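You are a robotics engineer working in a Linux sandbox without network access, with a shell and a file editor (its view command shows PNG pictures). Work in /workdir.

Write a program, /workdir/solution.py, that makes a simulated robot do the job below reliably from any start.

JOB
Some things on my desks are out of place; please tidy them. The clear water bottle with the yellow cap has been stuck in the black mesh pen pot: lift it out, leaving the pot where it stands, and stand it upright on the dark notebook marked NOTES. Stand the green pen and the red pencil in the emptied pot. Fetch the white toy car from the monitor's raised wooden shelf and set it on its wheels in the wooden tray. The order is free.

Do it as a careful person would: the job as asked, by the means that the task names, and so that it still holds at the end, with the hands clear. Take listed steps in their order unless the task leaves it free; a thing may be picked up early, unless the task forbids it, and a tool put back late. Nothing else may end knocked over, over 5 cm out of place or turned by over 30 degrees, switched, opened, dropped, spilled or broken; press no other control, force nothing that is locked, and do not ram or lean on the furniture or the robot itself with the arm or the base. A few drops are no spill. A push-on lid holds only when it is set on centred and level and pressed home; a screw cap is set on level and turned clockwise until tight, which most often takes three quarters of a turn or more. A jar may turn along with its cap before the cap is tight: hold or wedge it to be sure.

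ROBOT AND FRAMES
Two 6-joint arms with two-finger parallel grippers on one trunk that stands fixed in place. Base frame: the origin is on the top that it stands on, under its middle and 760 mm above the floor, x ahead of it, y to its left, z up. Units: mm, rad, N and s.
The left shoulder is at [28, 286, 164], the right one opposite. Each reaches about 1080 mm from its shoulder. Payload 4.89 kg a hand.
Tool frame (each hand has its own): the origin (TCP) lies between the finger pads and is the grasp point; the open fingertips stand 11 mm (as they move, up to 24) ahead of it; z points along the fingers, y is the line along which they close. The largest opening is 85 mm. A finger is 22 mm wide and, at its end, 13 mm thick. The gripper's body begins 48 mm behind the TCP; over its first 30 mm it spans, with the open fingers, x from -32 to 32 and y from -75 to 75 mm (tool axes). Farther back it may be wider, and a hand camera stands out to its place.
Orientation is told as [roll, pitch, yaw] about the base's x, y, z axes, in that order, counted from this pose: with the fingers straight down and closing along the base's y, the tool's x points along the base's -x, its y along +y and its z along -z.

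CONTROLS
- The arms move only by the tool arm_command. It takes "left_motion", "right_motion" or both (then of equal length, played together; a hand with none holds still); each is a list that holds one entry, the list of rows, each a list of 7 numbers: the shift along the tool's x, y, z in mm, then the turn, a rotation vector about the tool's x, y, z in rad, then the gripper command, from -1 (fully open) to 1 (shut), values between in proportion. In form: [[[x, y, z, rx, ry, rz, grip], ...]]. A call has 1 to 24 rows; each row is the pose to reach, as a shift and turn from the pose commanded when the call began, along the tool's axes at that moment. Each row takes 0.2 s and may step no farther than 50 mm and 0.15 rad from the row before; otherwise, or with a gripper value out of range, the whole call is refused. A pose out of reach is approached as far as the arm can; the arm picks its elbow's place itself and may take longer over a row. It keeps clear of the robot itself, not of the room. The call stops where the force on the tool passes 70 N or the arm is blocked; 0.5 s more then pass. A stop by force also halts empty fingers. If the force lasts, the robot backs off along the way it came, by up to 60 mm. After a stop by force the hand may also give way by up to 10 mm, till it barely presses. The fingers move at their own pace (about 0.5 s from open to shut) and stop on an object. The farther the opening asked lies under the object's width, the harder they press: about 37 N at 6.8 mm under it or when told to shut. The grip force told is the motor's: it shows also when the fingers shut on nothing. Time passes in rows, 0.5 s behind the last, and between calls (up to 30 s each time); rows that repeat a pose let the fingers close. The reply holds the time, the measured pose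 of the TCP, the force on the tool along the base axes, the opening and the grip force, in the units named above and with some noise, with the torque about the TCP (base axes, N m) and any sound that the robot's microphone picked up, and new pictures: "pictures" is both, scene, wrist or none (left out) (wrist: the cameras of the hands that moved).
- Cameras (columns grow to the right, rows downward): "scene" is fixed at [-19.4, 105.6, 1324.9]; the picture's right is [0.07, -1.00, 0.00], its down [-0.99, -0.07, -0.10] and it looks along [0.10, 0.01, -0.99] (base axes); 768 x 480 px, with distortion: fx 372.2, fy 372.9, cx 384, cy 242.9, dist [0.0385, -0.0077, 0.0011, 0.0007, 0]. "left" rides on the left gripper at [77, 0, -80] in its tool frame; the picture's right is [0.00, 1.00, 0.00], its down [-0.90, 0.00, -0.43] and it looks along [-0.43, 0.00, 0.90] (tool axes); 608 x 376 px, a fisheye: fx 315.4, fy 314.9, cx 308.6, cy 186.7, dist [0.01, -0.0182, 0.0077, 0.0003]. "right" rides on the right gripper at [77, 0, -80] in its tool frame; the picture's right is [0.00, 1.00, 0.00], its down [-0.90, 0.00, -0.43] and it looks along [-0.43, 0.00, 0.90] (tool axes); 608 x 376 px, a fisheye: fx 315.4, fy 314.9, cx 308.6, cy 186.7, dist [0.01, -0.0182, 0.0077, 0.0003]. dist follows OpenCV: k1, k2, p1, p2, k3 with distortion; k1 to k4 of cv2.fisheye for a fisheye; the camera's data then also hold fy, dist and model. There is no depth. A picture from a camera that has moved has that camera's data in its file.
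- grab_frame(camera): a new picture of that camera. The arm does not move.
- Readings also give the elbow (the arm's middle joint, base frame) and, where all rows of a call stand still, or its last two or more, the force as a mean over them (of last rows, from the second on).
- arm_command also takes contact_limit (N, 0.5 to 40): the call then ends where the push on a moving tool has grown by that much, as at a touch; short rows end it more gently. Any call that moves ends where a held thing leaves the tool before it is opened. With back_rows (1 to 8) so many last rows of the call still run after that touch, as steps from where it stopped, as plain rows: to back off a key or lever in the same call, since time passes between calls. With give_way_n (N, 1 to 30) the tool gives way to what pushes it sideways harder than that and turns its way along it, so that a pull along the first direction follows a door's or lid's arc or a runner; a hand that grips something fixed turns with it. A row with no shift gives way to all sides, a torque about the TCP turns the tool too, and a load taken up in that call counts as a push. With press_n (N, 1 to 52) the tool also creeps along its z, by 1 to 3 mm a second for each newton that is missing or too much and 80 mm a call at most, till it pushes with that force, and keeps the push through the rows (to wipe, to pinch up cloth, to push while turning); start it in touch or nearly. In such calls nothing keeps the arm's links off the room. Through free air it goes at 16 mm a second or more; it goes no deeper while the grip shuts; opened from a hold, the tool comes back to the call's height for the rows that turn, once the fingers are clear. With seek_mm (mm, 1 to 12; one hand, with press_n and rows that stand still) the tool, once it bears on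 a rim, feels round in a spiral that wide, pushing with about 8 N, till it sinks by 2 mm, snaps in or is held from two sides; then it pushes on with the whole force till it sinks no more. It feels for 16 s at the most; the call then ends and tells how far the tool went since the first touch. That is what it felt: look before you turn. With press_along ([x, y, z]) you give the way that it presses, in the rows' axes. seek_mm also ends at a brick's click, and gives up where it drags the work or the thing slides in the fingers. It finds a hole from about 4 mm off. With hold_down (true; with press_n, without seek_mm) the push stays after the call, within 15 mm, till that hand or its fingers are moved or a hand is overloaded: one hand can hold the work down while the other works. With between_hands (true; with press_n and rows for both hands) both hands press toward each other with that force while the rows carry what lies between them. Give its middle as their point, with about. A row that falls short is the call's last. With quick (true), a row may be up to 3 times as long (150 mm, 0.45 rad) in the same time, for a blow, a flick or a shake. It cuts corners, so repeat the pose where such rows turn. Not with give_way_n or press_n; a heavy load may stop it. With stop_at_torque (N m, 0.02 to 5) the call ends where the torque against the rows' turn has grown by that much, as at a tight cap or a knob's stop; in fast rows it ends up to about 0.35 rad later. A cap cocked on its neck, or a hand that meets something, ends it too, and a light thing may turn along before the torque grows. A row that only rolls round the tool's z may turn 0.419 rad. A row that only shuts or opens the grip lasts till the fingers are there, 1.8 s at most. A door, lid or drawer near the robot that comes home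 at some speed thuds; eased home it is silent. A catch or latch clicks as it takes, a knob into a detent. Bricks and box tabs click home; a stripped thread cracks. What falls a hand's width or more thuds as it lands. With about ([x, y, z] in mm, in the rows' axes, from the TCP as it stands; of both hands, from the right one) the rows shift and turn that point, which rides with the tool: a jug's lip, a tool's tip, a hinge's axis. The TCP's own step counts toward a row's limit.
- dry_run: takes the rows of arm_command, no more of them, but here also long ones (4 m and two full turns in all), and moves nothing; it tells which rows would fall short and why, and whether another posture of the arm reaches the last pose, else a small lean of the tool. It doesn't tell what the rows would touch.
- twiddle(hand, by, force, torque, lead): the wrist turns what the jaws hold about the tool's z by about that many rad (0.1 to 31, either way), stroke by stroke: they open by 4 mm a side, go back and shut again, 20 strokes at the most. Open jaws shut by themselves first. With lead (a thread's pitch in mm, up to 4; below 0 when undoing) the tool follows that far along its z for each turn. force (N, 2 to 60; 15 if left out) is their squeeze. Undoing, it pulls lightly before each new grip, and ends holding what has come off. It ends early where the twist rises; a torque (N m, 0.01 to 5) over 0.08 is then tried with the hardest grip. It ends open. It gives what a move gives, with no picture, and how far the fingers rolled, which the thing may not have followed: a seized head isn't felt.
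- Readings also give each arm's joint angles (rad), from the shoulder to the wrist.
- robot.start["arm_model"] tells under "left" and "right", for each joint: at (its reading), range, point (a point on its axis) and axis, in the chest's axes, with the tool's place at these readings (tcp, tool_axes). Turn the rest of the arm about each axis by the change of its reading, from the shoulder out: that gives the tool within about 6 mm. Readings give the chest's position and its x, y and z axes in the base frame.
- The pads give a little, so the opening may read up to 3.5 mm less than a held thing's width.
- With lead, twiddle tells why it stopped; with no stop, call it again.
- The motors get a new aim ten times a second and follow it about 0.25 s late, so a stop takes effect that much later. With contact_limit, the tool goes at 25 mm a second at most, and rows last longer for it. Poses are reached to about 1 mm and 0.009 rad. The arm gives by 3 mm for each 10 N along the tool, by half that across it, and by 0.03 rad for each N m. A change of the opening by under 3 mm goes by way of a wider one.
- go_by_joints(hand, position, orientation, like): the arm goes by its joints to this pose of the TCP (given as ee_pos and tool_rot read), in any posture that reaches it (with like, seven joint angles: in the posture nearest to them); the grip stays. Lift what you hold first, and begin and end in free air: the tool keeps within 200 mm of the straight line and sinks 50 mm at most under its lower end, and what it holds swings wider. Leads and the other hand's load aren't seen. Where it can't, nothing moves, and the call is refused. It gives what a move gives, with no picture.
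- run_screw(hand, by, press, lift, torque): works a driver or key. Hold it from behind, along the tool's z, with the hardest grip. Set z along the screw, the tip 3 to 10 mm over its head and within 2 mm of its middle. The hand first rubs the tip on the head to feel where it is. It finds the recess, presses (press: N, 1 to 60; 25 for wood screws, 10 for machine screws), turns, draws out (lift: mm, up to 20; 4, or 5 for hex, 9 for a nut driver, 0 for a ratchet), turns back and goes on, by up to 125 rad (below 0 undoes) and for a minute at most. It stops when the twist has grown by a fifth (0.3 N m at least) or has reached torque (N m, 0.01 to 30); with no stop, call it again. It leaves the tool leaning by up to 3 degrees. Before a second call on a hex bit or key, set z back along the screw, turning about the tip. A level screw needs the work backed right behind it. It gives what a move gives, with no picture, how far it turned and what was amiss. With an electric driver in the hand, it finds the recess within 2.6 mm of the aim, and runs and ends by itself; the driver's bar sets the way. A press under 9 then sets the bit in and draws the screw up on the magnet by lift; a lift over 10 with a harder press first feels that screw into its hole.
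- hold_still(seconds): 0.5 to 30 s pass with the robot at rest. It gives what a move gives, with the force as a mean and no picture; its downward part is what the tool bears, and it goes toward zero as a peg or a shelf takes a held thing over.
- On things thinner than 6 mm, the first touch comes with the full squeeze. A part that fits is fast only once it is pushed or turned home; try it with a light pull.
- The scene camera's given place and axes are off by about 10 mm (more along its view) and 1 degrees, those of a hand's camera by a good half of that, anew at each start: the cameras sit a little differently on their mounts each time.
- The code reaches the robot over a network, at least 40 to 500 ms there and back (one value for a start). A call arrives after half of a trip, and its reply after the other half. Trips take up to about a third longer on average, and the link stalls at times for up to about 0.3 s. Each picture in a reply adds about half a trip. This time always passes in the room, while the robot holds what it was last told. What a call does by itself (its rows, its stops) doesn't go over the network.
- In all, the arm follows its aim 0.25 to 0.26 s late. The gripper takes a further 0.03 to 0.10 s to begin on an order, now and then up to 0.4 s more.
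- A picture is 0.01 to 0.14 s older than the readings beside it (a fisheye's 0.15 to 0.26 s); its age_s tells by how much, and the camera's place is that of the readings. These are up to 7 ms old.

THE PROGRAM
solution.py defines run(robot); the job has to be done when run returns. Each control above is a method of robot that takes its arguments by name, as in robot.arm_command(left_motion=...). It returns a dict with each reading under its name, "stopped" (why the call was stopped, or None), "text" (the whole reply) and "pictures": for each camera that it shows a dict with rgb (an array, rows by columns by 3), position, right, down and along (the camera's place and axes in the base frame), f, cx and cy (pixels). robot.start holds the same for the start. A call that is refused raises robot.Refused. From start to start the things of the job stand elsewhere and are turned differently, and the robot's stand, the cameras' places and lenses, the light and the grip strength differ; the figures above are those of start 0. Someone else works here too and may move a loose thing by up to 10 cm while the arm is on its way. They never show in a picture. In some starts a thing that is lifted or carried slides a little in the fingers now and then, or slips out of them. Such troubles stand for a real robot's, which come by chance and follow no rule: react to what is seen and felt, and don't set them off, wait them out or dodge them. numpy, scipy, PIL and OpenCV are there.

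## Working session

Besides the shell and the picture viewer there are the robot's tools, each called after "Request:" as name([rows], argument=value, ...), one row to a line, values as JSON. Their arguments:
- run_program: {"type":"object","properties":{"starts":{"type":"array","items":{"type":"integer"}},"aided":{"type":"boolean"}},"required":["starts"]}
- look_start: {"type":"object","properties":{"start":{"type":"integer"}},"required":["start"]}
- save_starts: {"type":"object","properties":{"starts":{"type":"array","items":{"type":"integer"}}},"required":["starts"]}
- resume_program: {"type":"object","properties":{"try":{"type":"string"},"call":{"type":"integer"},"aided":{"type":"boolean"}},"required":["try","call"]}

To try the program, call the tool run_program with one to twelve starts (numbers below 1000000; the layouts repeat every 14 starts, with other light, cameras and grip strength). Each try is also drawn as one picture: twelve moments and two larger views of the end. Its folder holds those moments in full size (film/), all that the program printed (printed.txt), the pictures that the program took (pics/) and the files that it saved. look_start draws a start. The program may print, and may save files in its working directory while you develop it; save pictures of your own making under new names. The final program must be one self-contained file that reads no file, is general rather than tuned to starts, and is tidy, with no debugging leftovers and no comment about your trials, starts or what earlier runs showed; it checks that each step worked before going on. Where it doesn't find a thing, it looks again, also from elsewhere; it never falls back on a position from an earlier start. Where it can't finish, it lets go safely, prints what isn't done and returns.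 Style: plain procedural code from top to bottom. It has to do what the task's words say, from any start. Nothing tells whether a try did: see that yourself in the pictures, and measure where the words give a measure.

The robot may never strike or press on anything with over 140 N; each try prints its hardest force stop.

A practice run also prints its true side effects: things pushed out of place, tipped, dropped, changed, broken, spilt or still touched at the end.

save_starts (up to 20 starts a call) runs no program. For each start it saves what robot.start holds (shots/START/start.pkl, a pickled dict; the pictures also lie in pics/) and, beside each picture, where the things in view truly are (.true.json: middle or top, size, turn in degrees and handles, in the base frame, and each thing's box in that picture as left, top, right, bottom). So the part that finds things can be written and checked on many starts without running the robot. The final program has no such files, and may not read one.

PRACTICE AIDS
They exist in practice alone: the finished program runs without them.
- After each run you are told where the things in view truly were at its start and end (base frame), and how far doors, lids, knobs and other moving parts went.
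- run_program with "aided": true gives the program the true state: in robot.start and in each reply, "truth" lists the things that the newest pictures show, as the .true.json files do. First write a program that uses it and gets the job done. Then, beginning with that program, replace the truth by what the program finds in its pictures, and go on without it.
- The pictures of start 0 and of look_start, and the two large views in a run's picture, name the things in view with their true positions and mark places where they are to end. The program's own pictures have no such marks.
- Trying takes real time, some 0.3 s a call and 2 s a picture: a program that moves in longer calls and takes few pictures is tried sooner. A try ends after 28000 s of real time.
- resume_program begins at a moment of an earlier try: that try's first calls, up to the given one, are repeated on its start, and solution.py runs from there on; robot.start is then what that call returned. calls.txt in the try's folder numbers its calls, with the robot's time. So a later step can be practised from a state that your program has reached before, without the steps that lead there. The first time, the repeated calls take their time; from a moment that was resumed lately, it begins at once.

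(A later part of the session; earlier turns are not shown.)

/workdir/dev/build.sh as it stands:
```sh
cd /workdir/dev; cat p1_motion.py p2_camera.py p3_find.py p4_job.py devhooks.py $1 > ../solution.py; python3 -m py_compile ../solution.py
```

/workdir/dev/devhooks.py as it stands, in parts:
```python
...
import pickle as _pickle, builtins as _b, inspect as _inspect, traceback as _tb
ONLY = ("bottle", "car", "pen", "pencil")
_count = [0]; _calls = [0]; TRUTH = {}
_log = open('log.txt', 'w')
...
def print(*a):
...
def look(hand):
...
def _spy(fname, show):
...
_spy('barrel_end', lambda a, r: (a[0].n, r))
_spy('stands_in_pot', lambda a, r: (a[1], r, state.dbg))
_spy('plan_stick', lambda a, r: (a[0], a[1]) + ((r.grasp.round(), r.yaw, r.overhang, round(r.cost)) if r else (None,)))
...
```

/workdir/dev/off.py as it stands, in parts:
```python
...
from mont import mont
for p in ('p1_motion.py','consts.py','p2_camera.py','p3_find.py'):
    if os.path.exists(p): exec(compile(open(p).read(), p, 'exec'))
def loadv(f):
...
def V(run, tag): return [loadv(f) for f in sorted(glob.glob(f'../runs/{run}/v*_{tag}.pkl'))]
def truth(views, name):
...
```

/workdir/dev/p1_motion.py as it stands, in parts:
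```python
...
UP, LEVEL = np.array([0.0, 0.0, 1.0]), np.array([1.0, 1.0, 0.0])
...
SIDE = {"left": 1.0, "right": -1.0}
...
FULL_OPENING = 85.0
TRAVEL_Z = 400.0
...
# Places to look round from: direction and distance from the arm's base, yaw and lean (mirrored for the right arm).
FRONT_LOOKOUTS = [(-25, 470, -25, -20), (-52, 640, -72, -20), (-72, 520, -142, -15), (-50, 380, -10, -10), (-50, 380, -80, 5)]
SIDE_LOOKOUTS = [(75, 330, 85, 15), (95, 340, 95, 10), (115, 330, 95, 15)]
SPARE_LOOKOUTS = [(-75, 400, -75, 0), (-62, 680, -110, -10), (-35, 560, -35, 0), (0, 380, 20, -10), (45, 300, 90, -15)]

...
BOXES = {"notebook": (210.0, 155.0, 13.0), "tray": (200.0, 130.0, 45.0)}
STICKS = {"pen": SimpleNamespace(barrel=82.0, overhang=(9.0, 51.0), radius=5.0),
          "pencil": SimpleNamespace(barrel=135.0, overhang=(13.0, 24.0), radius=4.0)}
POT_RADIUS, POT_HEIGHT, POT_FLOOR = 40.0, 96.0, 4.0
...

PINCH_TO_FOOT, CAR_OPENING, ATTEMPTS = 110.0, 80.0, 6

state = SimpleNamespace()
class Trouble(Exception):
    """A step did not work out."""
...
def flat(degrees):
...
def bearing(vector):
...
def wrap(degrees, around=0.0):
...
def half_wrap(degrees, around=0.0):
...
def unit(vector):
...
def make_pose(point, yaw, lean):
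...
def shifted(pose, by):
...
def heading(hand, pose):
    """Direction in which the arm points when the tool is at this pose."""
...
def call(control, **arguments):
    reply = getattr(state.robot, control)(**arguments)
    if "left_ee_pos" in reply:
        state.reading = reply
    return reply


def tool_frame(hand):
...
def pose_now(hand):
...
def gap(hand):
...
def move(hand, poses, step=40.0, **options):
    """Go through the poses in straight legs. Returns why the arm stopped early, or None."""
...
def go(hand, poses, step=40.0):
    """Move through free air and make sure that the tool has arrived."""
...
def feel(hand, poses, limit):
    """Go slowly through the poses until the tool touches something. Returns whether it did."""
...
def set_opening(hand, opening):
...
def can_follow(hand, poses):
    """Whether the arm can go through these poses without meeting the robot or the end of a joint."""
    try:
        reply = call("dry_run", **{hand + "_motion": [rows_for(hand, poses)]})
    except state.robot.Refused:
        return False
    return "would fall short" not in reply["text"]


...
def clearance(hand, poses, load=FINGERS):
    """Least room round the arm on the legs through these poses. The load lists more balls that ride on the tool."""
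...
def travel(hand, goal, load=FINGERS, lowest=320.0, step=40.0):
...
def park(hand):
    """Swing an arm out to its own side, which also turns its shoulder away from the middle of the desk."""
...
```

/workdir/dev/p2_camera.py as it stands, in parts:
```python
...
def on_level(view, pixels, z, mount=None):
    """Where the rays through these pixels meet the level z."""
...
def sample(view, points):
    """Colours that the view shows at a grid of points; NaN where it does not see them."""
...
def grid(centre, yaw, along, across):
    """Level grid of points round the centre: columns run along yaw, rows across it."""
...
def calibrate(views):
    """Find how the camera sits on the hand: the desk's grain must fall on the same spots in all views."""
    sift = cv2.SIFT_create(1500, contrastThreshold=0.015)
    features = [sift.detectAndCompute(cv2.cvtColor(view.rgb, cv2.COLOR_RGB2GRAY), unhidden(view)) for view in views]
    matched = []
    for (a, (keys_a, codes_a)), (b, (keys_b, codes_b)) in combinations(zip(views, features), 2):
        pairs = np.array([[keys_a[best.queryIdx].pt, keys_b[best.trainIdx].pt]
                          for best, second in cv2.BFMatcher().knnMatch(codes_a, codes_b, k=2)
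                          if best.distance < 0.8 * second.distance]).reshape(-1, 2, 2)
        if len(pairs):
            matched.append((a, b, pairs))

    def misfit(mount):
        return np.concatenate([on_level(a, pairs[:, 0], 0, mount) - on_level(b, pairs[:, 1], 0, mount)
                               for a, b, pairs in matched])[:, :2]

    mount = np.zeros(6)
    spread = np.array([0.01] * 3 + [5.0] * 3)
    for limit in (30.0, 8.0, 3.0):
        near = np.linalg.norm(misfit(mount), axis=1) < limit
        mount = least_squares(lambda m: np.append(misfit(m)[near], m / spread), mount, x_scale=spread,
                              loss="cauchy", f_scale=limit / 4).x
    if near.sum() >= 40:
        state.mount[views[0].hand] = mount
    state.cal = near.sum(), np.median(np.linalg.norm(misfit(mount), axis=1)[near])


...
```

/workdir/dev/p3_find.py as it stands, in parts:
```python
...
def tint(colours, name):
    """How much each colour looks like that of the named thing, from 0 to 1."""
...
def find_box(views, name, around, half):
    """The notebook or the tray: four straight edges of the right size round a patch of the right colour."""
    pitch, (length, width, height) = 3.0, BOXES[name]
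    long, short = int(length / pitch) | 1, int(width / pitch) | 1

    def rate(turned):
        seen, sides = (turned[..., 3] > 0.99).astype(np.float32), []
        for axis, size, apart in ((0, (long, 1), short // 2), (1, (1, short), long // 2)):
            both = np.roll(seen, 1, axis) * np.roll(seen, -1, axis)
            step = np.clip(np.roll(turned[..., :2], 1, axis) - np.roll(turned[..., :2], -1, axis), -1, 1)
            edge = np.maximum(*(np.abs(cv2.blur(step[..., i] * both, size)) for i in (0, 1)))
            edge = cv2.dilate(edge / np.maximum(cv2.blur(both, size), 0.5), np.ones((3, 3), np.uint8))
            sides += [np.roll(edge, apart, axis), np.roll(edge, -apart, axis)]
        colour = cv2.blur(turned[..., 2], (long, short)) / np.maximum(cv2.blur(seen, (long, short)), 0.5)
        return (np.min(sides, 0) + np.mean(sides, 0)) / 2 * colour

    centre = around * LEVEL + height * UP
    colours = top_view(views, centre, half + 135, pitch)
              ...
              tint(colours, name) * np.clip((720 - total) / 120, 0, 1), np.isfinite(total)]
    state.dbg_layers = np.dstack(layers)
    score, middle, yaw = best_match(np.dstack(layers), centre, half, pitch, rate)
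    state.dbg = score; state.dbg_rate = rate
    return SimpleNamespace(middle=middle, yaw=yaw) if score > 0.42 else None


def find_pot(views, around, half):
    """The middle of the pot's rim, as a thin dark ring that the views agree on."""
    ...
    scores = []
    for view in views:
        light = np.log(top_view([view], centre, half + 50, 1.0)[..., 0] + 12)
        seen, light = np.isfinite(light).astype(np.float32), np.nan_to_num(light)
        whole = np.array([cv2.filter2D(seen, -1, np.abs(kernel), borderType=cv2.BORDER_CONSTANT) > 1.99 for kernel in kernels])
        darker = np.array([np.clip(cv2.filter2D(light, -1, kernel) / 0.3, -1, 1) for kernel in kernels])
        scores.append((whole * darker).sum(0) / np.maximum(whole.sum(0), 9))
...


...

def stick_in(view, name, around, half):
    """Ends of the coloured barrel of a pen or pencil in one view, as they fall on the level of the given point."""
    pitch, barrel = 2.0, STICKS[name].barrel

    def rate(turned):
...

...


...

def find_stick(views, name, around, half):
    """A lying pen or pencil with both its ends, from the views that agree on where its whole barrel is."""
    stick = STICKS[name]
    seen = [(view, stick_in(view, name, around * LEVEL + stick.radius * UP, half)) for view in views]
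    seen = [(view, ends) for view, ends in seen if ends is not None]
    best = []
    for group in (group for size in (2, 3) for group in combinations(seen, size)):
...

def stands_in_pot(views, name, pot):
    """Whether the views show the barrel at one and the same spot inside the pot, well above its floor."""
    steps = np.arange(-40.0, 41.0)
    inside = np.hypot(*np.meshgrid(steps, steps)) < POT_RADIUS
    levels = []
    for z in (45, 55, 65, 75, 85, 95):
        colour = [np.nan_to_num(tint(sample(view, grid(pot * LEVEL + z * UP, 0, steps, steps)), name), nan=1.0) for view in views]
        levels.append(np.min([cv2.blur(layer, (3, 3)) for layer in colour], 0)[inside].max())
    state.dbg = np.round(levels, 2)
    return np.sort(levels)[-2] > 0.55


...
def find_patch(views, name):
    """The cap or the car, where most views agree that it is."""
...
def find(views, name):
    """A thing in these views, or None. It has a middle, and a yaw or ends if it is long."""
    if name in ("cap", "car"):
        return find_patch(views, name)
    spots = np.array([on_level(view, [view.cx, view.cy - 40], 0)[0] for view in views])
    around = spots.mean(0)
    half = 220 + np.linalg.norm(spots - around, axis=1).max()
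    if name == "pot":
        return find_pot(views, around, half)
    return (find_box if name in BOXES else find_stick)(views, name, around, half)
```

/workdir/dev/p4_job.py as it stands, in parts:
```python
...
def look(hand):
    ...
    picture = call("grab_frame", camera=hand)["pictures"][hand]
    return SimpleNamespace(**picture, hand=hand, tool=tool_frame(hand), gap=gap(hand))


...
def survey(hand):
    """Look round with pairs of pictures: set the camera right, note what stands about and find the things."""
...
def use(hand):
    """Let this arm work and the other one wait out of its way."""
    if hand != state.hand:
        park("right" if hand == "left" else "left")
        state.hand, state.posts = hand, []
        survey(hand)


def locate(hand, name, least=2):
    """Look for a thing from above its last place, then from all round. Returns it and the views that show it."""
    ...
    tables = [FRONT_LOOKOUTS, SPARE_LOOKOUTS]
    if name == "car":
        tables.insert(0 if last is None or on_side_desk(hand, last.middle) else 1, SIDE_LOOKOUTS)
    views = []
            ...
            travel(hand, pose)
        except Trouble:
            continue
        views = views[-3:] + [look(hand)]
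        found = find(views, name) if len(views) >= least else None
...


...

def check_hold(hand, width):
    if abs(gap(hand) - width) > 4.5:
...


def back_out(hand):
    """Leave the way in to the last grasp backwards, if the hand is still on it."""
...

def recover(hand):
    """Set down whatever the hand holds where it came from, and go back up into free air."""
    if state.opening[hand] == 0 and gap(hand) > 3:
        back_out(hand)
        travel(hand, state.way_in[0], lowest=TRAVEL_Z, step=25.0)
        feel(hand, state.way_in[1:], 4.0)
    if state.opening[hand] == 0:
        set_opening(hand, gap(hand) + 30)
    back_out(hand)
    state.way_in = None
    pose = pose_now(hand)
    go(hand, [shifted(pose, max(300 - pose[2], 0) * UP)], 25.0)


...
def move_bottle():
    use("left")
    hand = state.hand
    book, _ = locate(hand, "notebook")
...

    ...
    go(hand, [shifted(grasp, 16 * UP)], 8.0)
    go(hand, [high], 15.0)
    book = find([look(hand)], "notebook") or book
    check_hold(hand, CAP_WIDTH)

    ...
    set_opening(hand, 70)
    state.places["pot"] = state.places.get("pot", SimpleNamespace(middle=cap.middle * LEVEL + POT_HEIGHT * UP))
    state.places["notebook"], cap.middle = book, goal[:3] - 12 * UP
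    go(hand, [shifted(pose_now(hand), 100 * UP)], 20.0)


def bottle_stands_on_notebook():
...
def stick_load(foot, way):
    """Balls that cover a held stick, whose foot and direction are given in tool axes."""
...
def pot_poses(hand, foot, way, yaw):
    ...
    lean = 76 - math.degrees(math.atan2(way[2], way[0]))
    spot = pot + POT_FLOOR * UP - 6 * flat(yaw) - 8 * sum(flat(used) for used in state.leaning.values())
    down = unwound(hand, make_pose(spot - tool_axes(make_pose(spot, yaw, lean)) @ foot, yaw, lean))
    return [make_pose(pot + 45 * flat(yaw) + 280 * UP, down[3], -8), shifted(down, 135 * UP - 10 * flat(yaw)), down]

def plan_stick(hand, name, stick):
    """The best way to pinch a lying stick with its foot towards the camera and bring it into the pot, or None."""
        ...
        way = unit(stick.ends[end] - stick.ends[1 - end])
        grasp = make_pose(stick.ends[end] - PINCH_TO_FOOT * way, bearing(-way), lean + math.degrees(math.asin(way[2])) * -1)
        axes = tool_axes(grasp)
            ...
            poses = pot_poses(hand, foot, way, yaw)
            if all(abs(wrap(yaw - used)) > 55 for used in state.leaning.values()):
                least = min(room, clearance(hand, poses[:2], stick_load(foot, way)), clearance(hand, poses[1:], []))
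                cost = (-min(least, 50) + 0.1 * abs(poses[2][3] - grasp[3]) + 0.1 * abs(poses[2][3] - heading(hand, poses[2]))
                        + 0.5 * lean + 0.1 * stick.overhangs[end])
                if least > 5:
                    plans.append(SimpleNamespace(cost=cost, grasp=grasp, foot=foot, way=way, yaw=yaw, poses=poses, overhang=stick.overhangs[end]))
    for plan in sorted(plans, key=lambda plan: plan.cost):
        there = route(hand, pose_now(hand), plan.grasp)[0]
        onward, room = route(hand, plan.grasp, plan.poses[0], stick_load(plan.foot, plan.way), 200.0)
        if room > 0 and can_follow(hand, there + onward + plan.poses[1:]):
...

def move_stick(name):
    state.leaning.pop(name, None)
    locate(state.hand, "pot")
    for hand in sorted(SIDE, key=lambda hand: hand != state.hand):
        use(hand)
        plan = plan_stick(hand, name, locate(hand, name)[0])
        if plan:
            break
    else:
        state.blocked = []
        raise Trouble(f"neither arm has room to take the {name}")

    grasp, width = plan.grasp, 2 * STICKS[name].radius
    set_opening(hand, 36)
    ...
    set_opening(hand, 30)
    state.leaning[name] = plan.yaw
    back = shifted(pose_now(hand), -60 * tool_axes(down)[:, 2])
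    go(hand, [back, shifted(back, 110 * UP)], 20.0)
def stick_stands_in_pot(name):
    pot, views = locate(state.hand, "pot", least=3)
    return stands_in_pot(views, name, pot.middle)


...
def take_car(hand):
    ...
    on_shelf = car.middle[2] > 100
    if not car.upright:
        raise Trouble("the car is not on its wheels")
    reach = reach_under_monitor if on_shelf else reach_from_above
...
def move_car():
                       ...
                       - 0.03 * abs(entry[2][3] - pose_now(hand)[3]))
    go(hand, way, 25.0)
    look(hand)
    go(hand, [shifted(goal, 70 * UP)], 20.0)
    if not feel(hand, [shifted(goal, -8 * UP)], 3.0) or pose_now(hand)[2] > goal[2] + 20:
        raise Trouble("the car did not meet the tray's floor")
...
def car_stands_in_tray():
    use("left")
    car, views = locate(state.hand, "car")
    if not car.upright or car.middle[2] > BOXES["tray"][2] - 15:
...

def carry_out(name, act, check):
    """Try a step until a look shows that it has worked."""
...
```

View /workdir/dev/v.png

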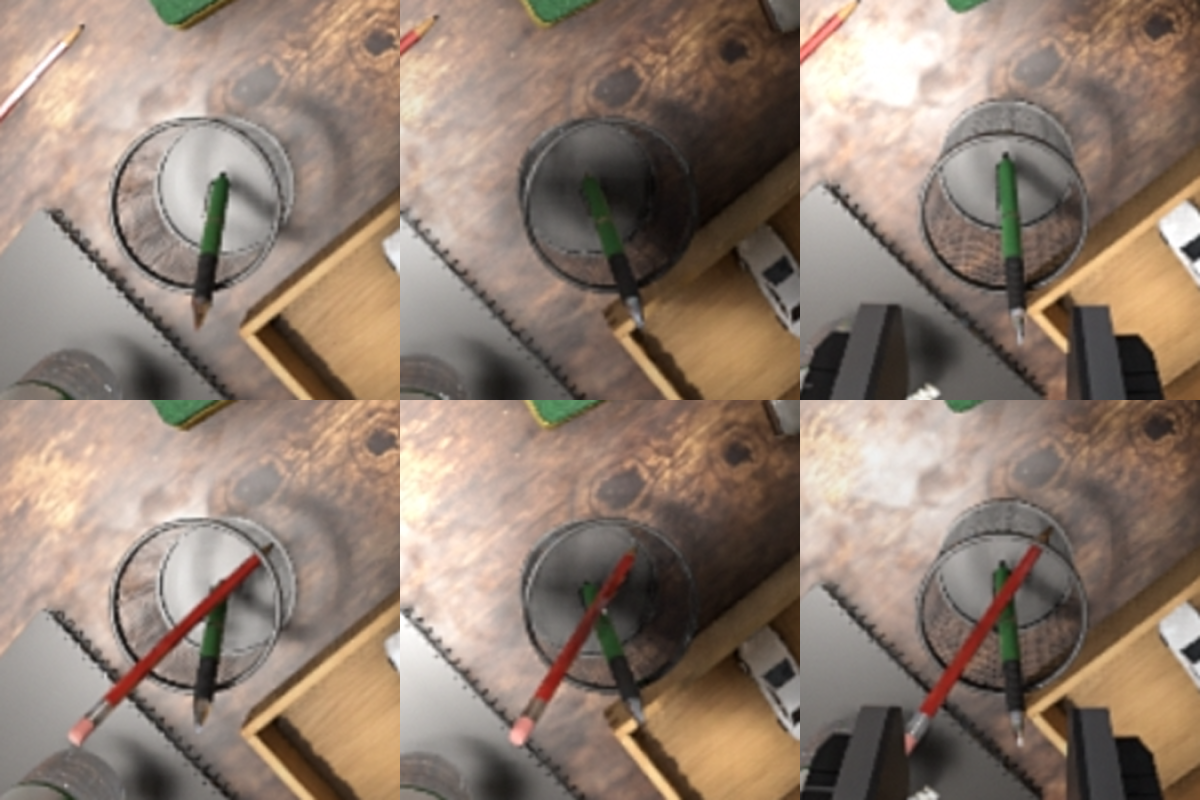

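```bash
cd /workdir/dev; mkdir -p bak; cp p*.py bak/; python3 - <<'EOF'
import re
def sub(f, a, b, n=1):
    s=open(f).read(); assert s.count(a)>=1, (f,a); open(f,'w').write(s.replace(a,b) if n==0 else s.replace(a,b,n))
# motion
sub('p1_motion.py','''FRONT_LOOKOUTS = [(-25, 470, -25, -20), (-52, 640, -72, -20), (-72, 520, -142, -15), (-50, 380, -10, -10), (-50, 380, -80, 5)]''',
'''FRONT_LOOKOUTS = [(-25, 470, -25, -20), (-52, 640, -72, -20), (-72, 520, -142, -15), (-60, 330, -130, -10),
                  (-35, 270, -60, -20), (-50, 380, -10, -10)]''')
sub('p1_motion.py','''SPARE_LOOKOUTS = [(-75, 400, -75, 0), (-62, 680, -110, -10), (-35, 560, -35, 0), (0, 380, 20, -10), (45, 300, 90, -15)]''',
'''SPARE_LOOKOUTS = [(-50, 380, -80, 5), (-75, 400, -75, 0), (-62, 680, -110, -10), (-35, 560, -35, 0), (0, 380, 20, -10),
                  (10, 300, 90, -15), (45, 300, 110, -15)]''')
sub('p1_motion.py','''    reply = getattr(state.robot, control)(**arguments)
''','''    try:
        reply = getattr(state.robot, control)(**arguments)
    except state.robot.Refused as refusal:
        raise Trouble(f"the robot refused a call ({refusal})") from refusal
''')
sub('p1_motion.py','''    except state.robot.Refused:
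        return False''','''    except Trouble:
        return False''')
# camera
sub('p2_camera.py','''    state.cal = near.sum(), np.median(np.linalg.norm(misfit(mount), axis=1)[near])''','''    state.cal = near.sum(), np.median(np.linalg.norm(misfit(mount), axis=1)[near])  #dev''')
sub('p2_camera.py','''            matched.append((a, b, pairs))
''','''            matched.append((a, b, pairs))
    if not matched:
        return
''')
# find
s=open('p3_find.py').read()
s=s.replace("    state.dbg_layers = np.dstack(layers)\n","").replace("state.dbg = score; state.dbg_rate = rate","state.dbg = score")
s=re.sub(r'(?m)^(\s*state\.dbg.*)$', r'\1  #dev', s)
open('p3_find.py','w').write(s)
sub('p3_find.py','''def stick_in(view, name, around, half):
    """Ends of the coloured barrel of a pen or pencil in one view, as they fall on the level of the given point."""
    pitch, barrel = 2.0, STICKS[name].barrel
''','''def stick_in(view, name):
    """Ends of the coloured barrel of a pen or pencil in one view, as they fall on the level where it would lie."""
    pitch, half, barrel = 2.0, 380.0, STICKS[name].barrel
    around = on_level(view, [view.cx, view.cy - 40], STICKS[name].radius)[0]
''')
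sub('p3_find.py','''def find_stick(views, name, around, half):''','''def find_stick(views, name):''')
sub('p3_find.py','''    seen = [(view, stick_in(view, name, around * LEVEL + stick.radius * UP, half)) for view in views]
    seen = [(view, ends) for view, ends in seen if ends is not None]
''','''    for view in views:
        if name not in view.barrels:
            view.barrels[name] = stick_in(view, name)
    seen = [(view, view.barrels[name]) for view in views if view.barrels[name] is not None]
''')
sub('p3_find.py','''        return find_patch(views, name)
    spots''','''        return find_patch(views, name)
    if name in STICKS:
        return find_stick(views, name)
    spots''')
sub('p3_find.py','''    if name == "pot":
        return find_pot(views, around, half)
    return (find_box if name in BOXES else find_stick)(views, name, around, half)''','''    return find_pot(views, around, half) if name == "pot" else find_box(views, name, around, half)''')
sub('p3_find.py','''def stands_in_pot(views, name, pot):
    """Whether the views show the barrel at one and the same spot inside the pot, well above its floor."""
    steps = np.arange(-40.0, 41.0)
    inside = np.hypot(*np.meshgrid(steps, steps)) < POT_RADIUS
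    levels = []
    for z in (45, 55, 65, 75, 85, 95):
        colour = [np.nan_to_num(tint(sample(view, grid(pot * LEVEL + z * UP, 0, steps, steps)), name), nan=1.0) for view in views]
        levels.append(np.min([cv2.blur(layer, (3, 3)) for layer in colour], 0)[inside].max())
    state.dbg = np.round(levels, 2)  #dev
    return np.sort(levels)[-2] > 0.55
''','''def leaning_in_pot(views, name, pot):
    """The way that a stick leans in the pot, or None unless all views show its barrel in there, well above the floor."""
    steps, spots = np.arange(-POT_RADIUS, POT_RADIUS + 1), []
    within = np.hypot(*np.meshgrid(steps, steps)) < POT_RADIUS
    for z in range(45, 96, 10):
        points = grid(pot * LEVEL + z * UP, 0, steps, steps)
        layers = np.array([cv2.blur(tint(sample(view, points), name), (3, 3)) for view in views])
        agreed = within & (np.isfinite(layers).sum(0) >= 2) & (np.nan_to_num(layers, nan=1.0).min(0) > 0.55)
        if agreed.any():
            spots.append(points[agreed].mean(0))
    state.dbg = np.round([spot - pot * LEVEL for spot in spots]).tolist()  #dev
    return bearing(spots[-1] - pot) if len(spots) >= 2 else None
''')
EOF
sed -i 's/v\[.position.\]=np.array(v\[.position.\],float)/v["position"]=np.array(v["position"],float); v["barrels"]={}/' off.py
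cat > t_lean.py <<'EOF'
from off import *
for run in ('020_start13','021_start5','021_start6','021_start8','021_start11','021_start4'):
    log=open(f'../runs/{run}/log.txt').read().split('\n')
    for i,l in enumerate(log):
        if 'stands_in_pot' in l:
            ns=eval(log[i-1].split('find pot ')[1].split(']')[0]+']'); pot=np.array(log[i-1].split('] [')[1].split(']')[0].split(),float)
            vs=[loadv(glob.glob(f'../runs/{run}/v{n:03d}_*')[0]) for n in ns]; state.mount[vs[0].hand]=vs[0].mount
            for name in STICKS:
                t=truth(vs,name); r=leaning_in_pot(vs,name,pot)
                print(run,name,r and round(r),t and (round(bearing(np.array(t['centre'])-pot)),t['centre'][2]),len(state.dbg))
    for v in V(run,'move_car'):
        state.mount['left']=v.mount; f=find([v],'tray'); t=truth([v],'wooden tray'); print('   tray',v.tool[0].round(),f and (f.middle-t['centre']).round(),round(state.dbg,2))
EOF
python3 t_lean.py
```

```text
020_start13 pen -55 (-58, 62.0) 6
020_start13 pencil None (158, 4.0) 0
020_start13 pen -25 (22, 64.0) 6
020_start13 pencil 33 (43, 75.0) 6
   tray [532.  62. 152.] None 0.35
021_start5 pen -35 (-64, 62.0) 6
021_start5 pencil None (-140, 4.0) 0
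021_start5 pen -34 (-74, 62.0) 6
021_start5 pencil -121 (-131, 76.0) 6
   tray [482.  61. 152.] None 0.15
021_start6 pen -62 (-97, 63.0) 6
021_start6 pencil -31 (-29, 75.0) 6
   tray [528.  60. 152.] None 0.27
021_start8 pen -32 (-39, 70.0) 6
021_start8 pencil None (-145, 4.0) 0
021_start8 pen -33 (-41, 71.0) 6
021_start8 pencil -82 (-79, 75.0) 6
   tray [482.  61. 153.] None 0.18
021_start11 pen -62 (-59, 62.0) 6
021_start11 pencil None (-161, 4.0) 0
021_start11 pen -60 (-24, 64.0) 4
021_start11 pencil -6 (-1, 75.0) 6
   tray [532.  62. 154.] None 0.2
021_start4 pen None (145, 5.0) 0
021_start4 pencil -34 (-32, 74.0) 6
   tray [479. 112. 151.] None 0.13
```

```bash
cd /workdir/dev; python3 - <<'EOF'
import re
def sub(f, a, b):
    s=open(f).read(); assert s.count(a)==1, (f,a,s.count(a)); open(f,'w').write(s.replace(a,b))
f='p4_job.py'
sub(f,"hand=hand, tool=tool_frame(hand), gap=gap(hand))","hand=hand, tool=tool_frame(hand), gap=gap(hand), barrels={})")
sub(f,"views = views[-3:] + [look(hand)]","views = views[-5:] + [look(hand)]")
sub(f,'''def recover(hand):
    """Set down whatever the hand holds where it came from, and go back up into free air."""
    if state.opening[hand] == 0 and gap(hand) > 3:
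        back_out(hand)
        travel(hand, state.way_in[0], lowest=TRAVEL_Z, step=25.0)
        feel(hand, state.way_in[1:], 4.0)
    if state.opening[hand] == 0:
        set_opening(hand, gap(hand) + 30)
    back_out(hand)
    state.way_in = None
    pose = pose_now(hand)
    go(hand, [shifted(pose, max(300 - pose[2], 0) * UP)], 25.0)
''','''def rise(hand, z):
    pose = pose_now(hand)
    go(hand, [shifted(pose, max(z - pose[2], 0) * UP)], 25.0)


def recover(hand, thing):
    """Set down whatever the hand still holds where it came from, and go back up into free air."""
    for _ in range(3):
        try:
            if holding(hand):
                back_out(hand)
                travel(hand, state.way_in[0], lowest=200.0, step=25.0)
                feel(hand, state.way_in[1:], 4.0)
            if state.opening[hand] == 0:
                state.places[thing].middle = pose_now(hand)[:3] * LEVEL
                set_opening(hand, gap(hand) + 30)
            back_out(hand)
            return rise(hand, 300)
        except Trouble as trouble:
            print(f"while backing off: {trouble}")
    raise Trouble(f"the {hand} arm cannot get back into free air")


def let_go(hand):
    """Lower whatever the hand holds until it rests on something, open the fingers and draw them away."""
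    if holding(hand):
        move(hand, [make_pose(pose_now(hand) * [1, 1, 0, 0, 0], *pose_now(hand)[3:])], 4.0, contact_limit=3.0)
        set_opening(hand, gap(hand) + 30)
        move(hand, [shifted(pose_now(hand), 100 * UP)], 4.0, contact_limit=5.0)
''')
sub(f,'''def check_hold(hand, width):''','''def holding(hand):
    return state.opening[hand] == 0 and gap(hand) > 3


def check_hold(hand, width):''')
sub(f,'''    spot = pot + POT_FLOOR * UP - 6 * flat(yaw) - 8 * sum(flat(used) for used in state.leaning.values())
''','''    aside = sum(12 * flat(half_wrap(other + 90, yaw)) for other in state.leaning.values())
    spot = pot + POT_FLOOR * UP - 8 * flat(yaw) + aside
''')
sub(f,"bearing(-way), lean + math.degrees(math.asin(way[2])) * -1)","bearing(-way), lean - math.degrees(math.asin(way[2])))")
sub(f,'''            if all(abs(wrap(yaw - used)) > 55 for used in state.leaning.values()):
                least = min(room, clearance(hand, poses[:2], stick_load(foot, way)), clearance(hand, poses[1:], []))
                cost = (-min(least, 50) + 0.1 * abs(poses[2][3] - grasp[3]) + 0.1 * abs(poses[2][3] - heading(hand, poses[2]))
                        + 0.5 * lean + 0.1 * stick.overhangs[end])
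                if least > 5:
                    plans.append(SimpleNamespace(cost=cost, grasp=grasp, foot=foot, way=way, yaw=yaw, poses=poses, overhang=stick.overhangs[end]))
''','''            least = min(room, clearance(hand, poses[:2], stick_load(foot, way)), clearance(hand, poses[1:], []))
            turning = abs(poses[2][3] - grasp[3]) + abs(poses[2][3] - heading(hand, poses[2]))
            askew = sum(abs(wrap(yaw - other)) for other in state.leaning.values())
            cost = -min(least, 50) + 0.1 * turning + 0.2 * askew + 0.5 * lean + 0.1 * stick.overhangs[end]
            if least > 5:
                plans.append(SimpleNamespace(cost=cost, grasp=grasp, foot=foot, way=way, yaw=yaw, poses=poses,
                                             overhang=stick.overhangs[end]))
''')
sub(f,'''def move_stick(name):
    state.leaning.pop(name, None)
    locate(state.hand, "pot")
    for hand in sorted(SIDE, key=lambda hand: hand != state.hand):
        use(hand)
        plan = plan_stick(hand, name, locate(hand, name)[0])
        if plan:
            break
    else:
        state.blocked = []
        raise Trouble(f"neither arm has room to take the {name}")

    grasp, width''','''def choose_hand(name):
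    """An arm that can see the stick and bring it into the pot, and its plan."""
    for hand in sorted(SIDE, key=lambda hand: hand != state.hand):
        use(hand)
        try:
            stick, _ = locate(hand, name)
        except Trouble:
            continue
        if abs(unit(stick.ends[1] - stick.ends[0])[2]) > 0.7:
            raise Trouble(f"the {name} is not lying down")
        plan = plan_stick(hand, name, stick)
        if plan:
            return hand, plan
    state.blocked = []
    raise Trouble(f"neither arm can see and take the {name}")


def move_stick(name):
    pot, _ = locate(state.hand, "pot")
    if np.linalg.norm((state.places["cap"].middle - pot.middle)[:2]) < POT_RADIUS:
        raise Trouble("the bottle is still in the pot")
    hand, plan = choose_hand(name)
    grasp, width''')
sub(f,"    state.leaning[name] = plan.yaw\n","")
sub(f,'''    return stands_in_pot(views, name, pot.middle)
''','''    state.leaning[name] = leaning_in_pot(views, name, pot.middle)
    if state.leaning[name] is None:
        del state.leaning[name]
    return name in state.leaning
''')
sub(f,"    if not car.upright:\n        raise","    if not on_shelf and not car.upright:\n        raise")
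sub(f,"    go(hand, way, 25.0)\n    look(hand)\n    go(hand, [shifted(goal, 70 * UP)], 20.0)\n","    go(hand, way, 25.0)\n    look(hand)  #dev\n    go(hand, [shifted(goal, 70 * UP)], 20.0)\n")
s=open(f).read()
s=s[:s.index('def carry_out')]+'''def in_place(thing):
    """Whether a fresh look shows the thing where it belongs."""
    try:
        if thing in STICKS:
            return stick_stands_in_pot(thing)
        return bottle_stands_on_notebook() if thing == "cap" else car_stands_in_tray()
    except Trouble as trouble:
        print(trouble)
        return False


def attempt(thing):
    """Try once to put a thing in its place. The hand ends empty and in free air."""
    state.way_in = None
    try:
        if thing in STICKS:
            move_stick(thing)
        elif thing == "cap":
            move_bottle()
        else:
            move_car()
    except Trouble as trouble:
        print(f"{STEPS[thing]}: {trouble}")
        recover(state.hand, thing)


def run(robot):
    state.__dict__.update(robot=robot, reading=robot.start, hand="left", opening=dict.fromkeys(SIDE, FULL_OPENING),
                          mount={hand: np.zeros(6) for hand in SIDE}, posts=[], places={}, leaning={}, blocked=[])
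    undone, tries = list(STEPS), dict.fromkeys(STEPS, 0)
    try:
        for hand in SIDE:
            rise(hand, TRAVEL_Z + 20)
        park("right")
        survey("left")
        while any(tries[thing] < ATTEMPTS for thing in undone):
            for thing in list(undone):
                while thing in undone and tries[thing] < ATTEMPTS:
                    tries[thing] += 1
                    attempt(thing)
                    if in_place(thing):
                        undone.remove(thing)
            # A later step may have upset an earlier one.
            undone = [thing for thing in STEPS if not in_place(thing)]
        park(state.hand)
    except Trouble as trouble:
        print(trouble)
        let_go(state.hand)
    for thing in undone:
        print("Not done:", STEPS[thing])
'''
open(f,'w').write(s)
sub(f,'''        park("right" if hand == "left" else "left")
''','''        park(state.hand)
''')
sub('p1_motion.py','''PINCH_TO_FOOT, CAR_OPENING, ATTEMPTS = 110.0, 80.0, 6
''','''PINCH_TO_FOOT, CAR_OPENING = 110.0, 80.0

# The steps, under the name of what the camera looks for.
STEPS = {"cap": "bottle onto the notebook", "car": "car into the tray", "pen": "pen into the pot", "pencil": "pencil into the pot"}
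ATTEMPTS = 6
''')
sub('devhooks.py','ONLY = ("bottle", "car", "pen", "pencil")\n','')
sub('devhooks.py',"_spy('stands_in_pot', lambda a, r: (a[1], r, state.dbg))","_spy('leaning_in_pot', lambda a, r: (a[1], r, state.dbg))")
EOF
sh build.sh && echo ok
```

```text
ok
```

```bash
cd /workdir/dev; cat > ed.py <<'EOF'
def sub(f, a, b):
    s=open(f).read(); assert s.count(a)==1, (f,a,s.count(a)); open(f,'w').write(s.replace(a,b))
EOF
python3 - <<'EOF'
from ed import sub
f='p4_job.py'
sub(f,"state.places[thing].middle = pose_now(hand)[:3] * LEVEL","state.places[thing].middle[:2] = pose_now(hand)[:2]")
sub(f,'''    pot, _ = locate(state.hand, "pot")
    if np.linalg.norm((state.places["cap"].middle - pot.middle)[:2]) < POT_RADIUS:
        raise Trouble("the bottle is still in the pot")
''','''    if "pot" not in state.places:
        raise Trouble("the bottle is still in the pot")
    locate(state.hand, "pot")
''')
sub(f,'''    state.places["pot"] = state.places.get("pot", SimpleNamespace(middle=cap.middle * LEVEL + POT_HEIGHT * UP))
''','')
sub(f,'''    go(hand, [high], 15.0)
''','''    go(hand, [high], 15.0)
    state.places.setdefault("pot", SimpleNamespace(middle=cap.middle * LEVEL + POT_HEIGHT * UP))
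''')
sub(f,'''    if name == "car":
        tables.insert''','''    if name == "car" and hand == "left":
        tables.insert''')
sub(f,'''    use("left")
    car, views = locate(state.hand, "car")''','''    car, views = locate(state.hand, "car")''')
EOF
grep -n '"pot"' p4_job.py
```

```text
176:    state.places.setdefault("pot", SimpleNamespace(middle=cap.middle * LEVEL + POT_HEIGHT * UP))
204:    pot = state.places["pot"].middle * LEVEL
280:    if "pot" not in state.places:
282:    locate(state.hand, "pot")
303:    state.places["pot"] = find([look(hand)], "pot") or state.places["pot"]
323:    pot, views = locate(state.hand, "pot", least=3)
```

```bash
cd /workdir/dev; sh build.sh
```

```text
(no output)
```

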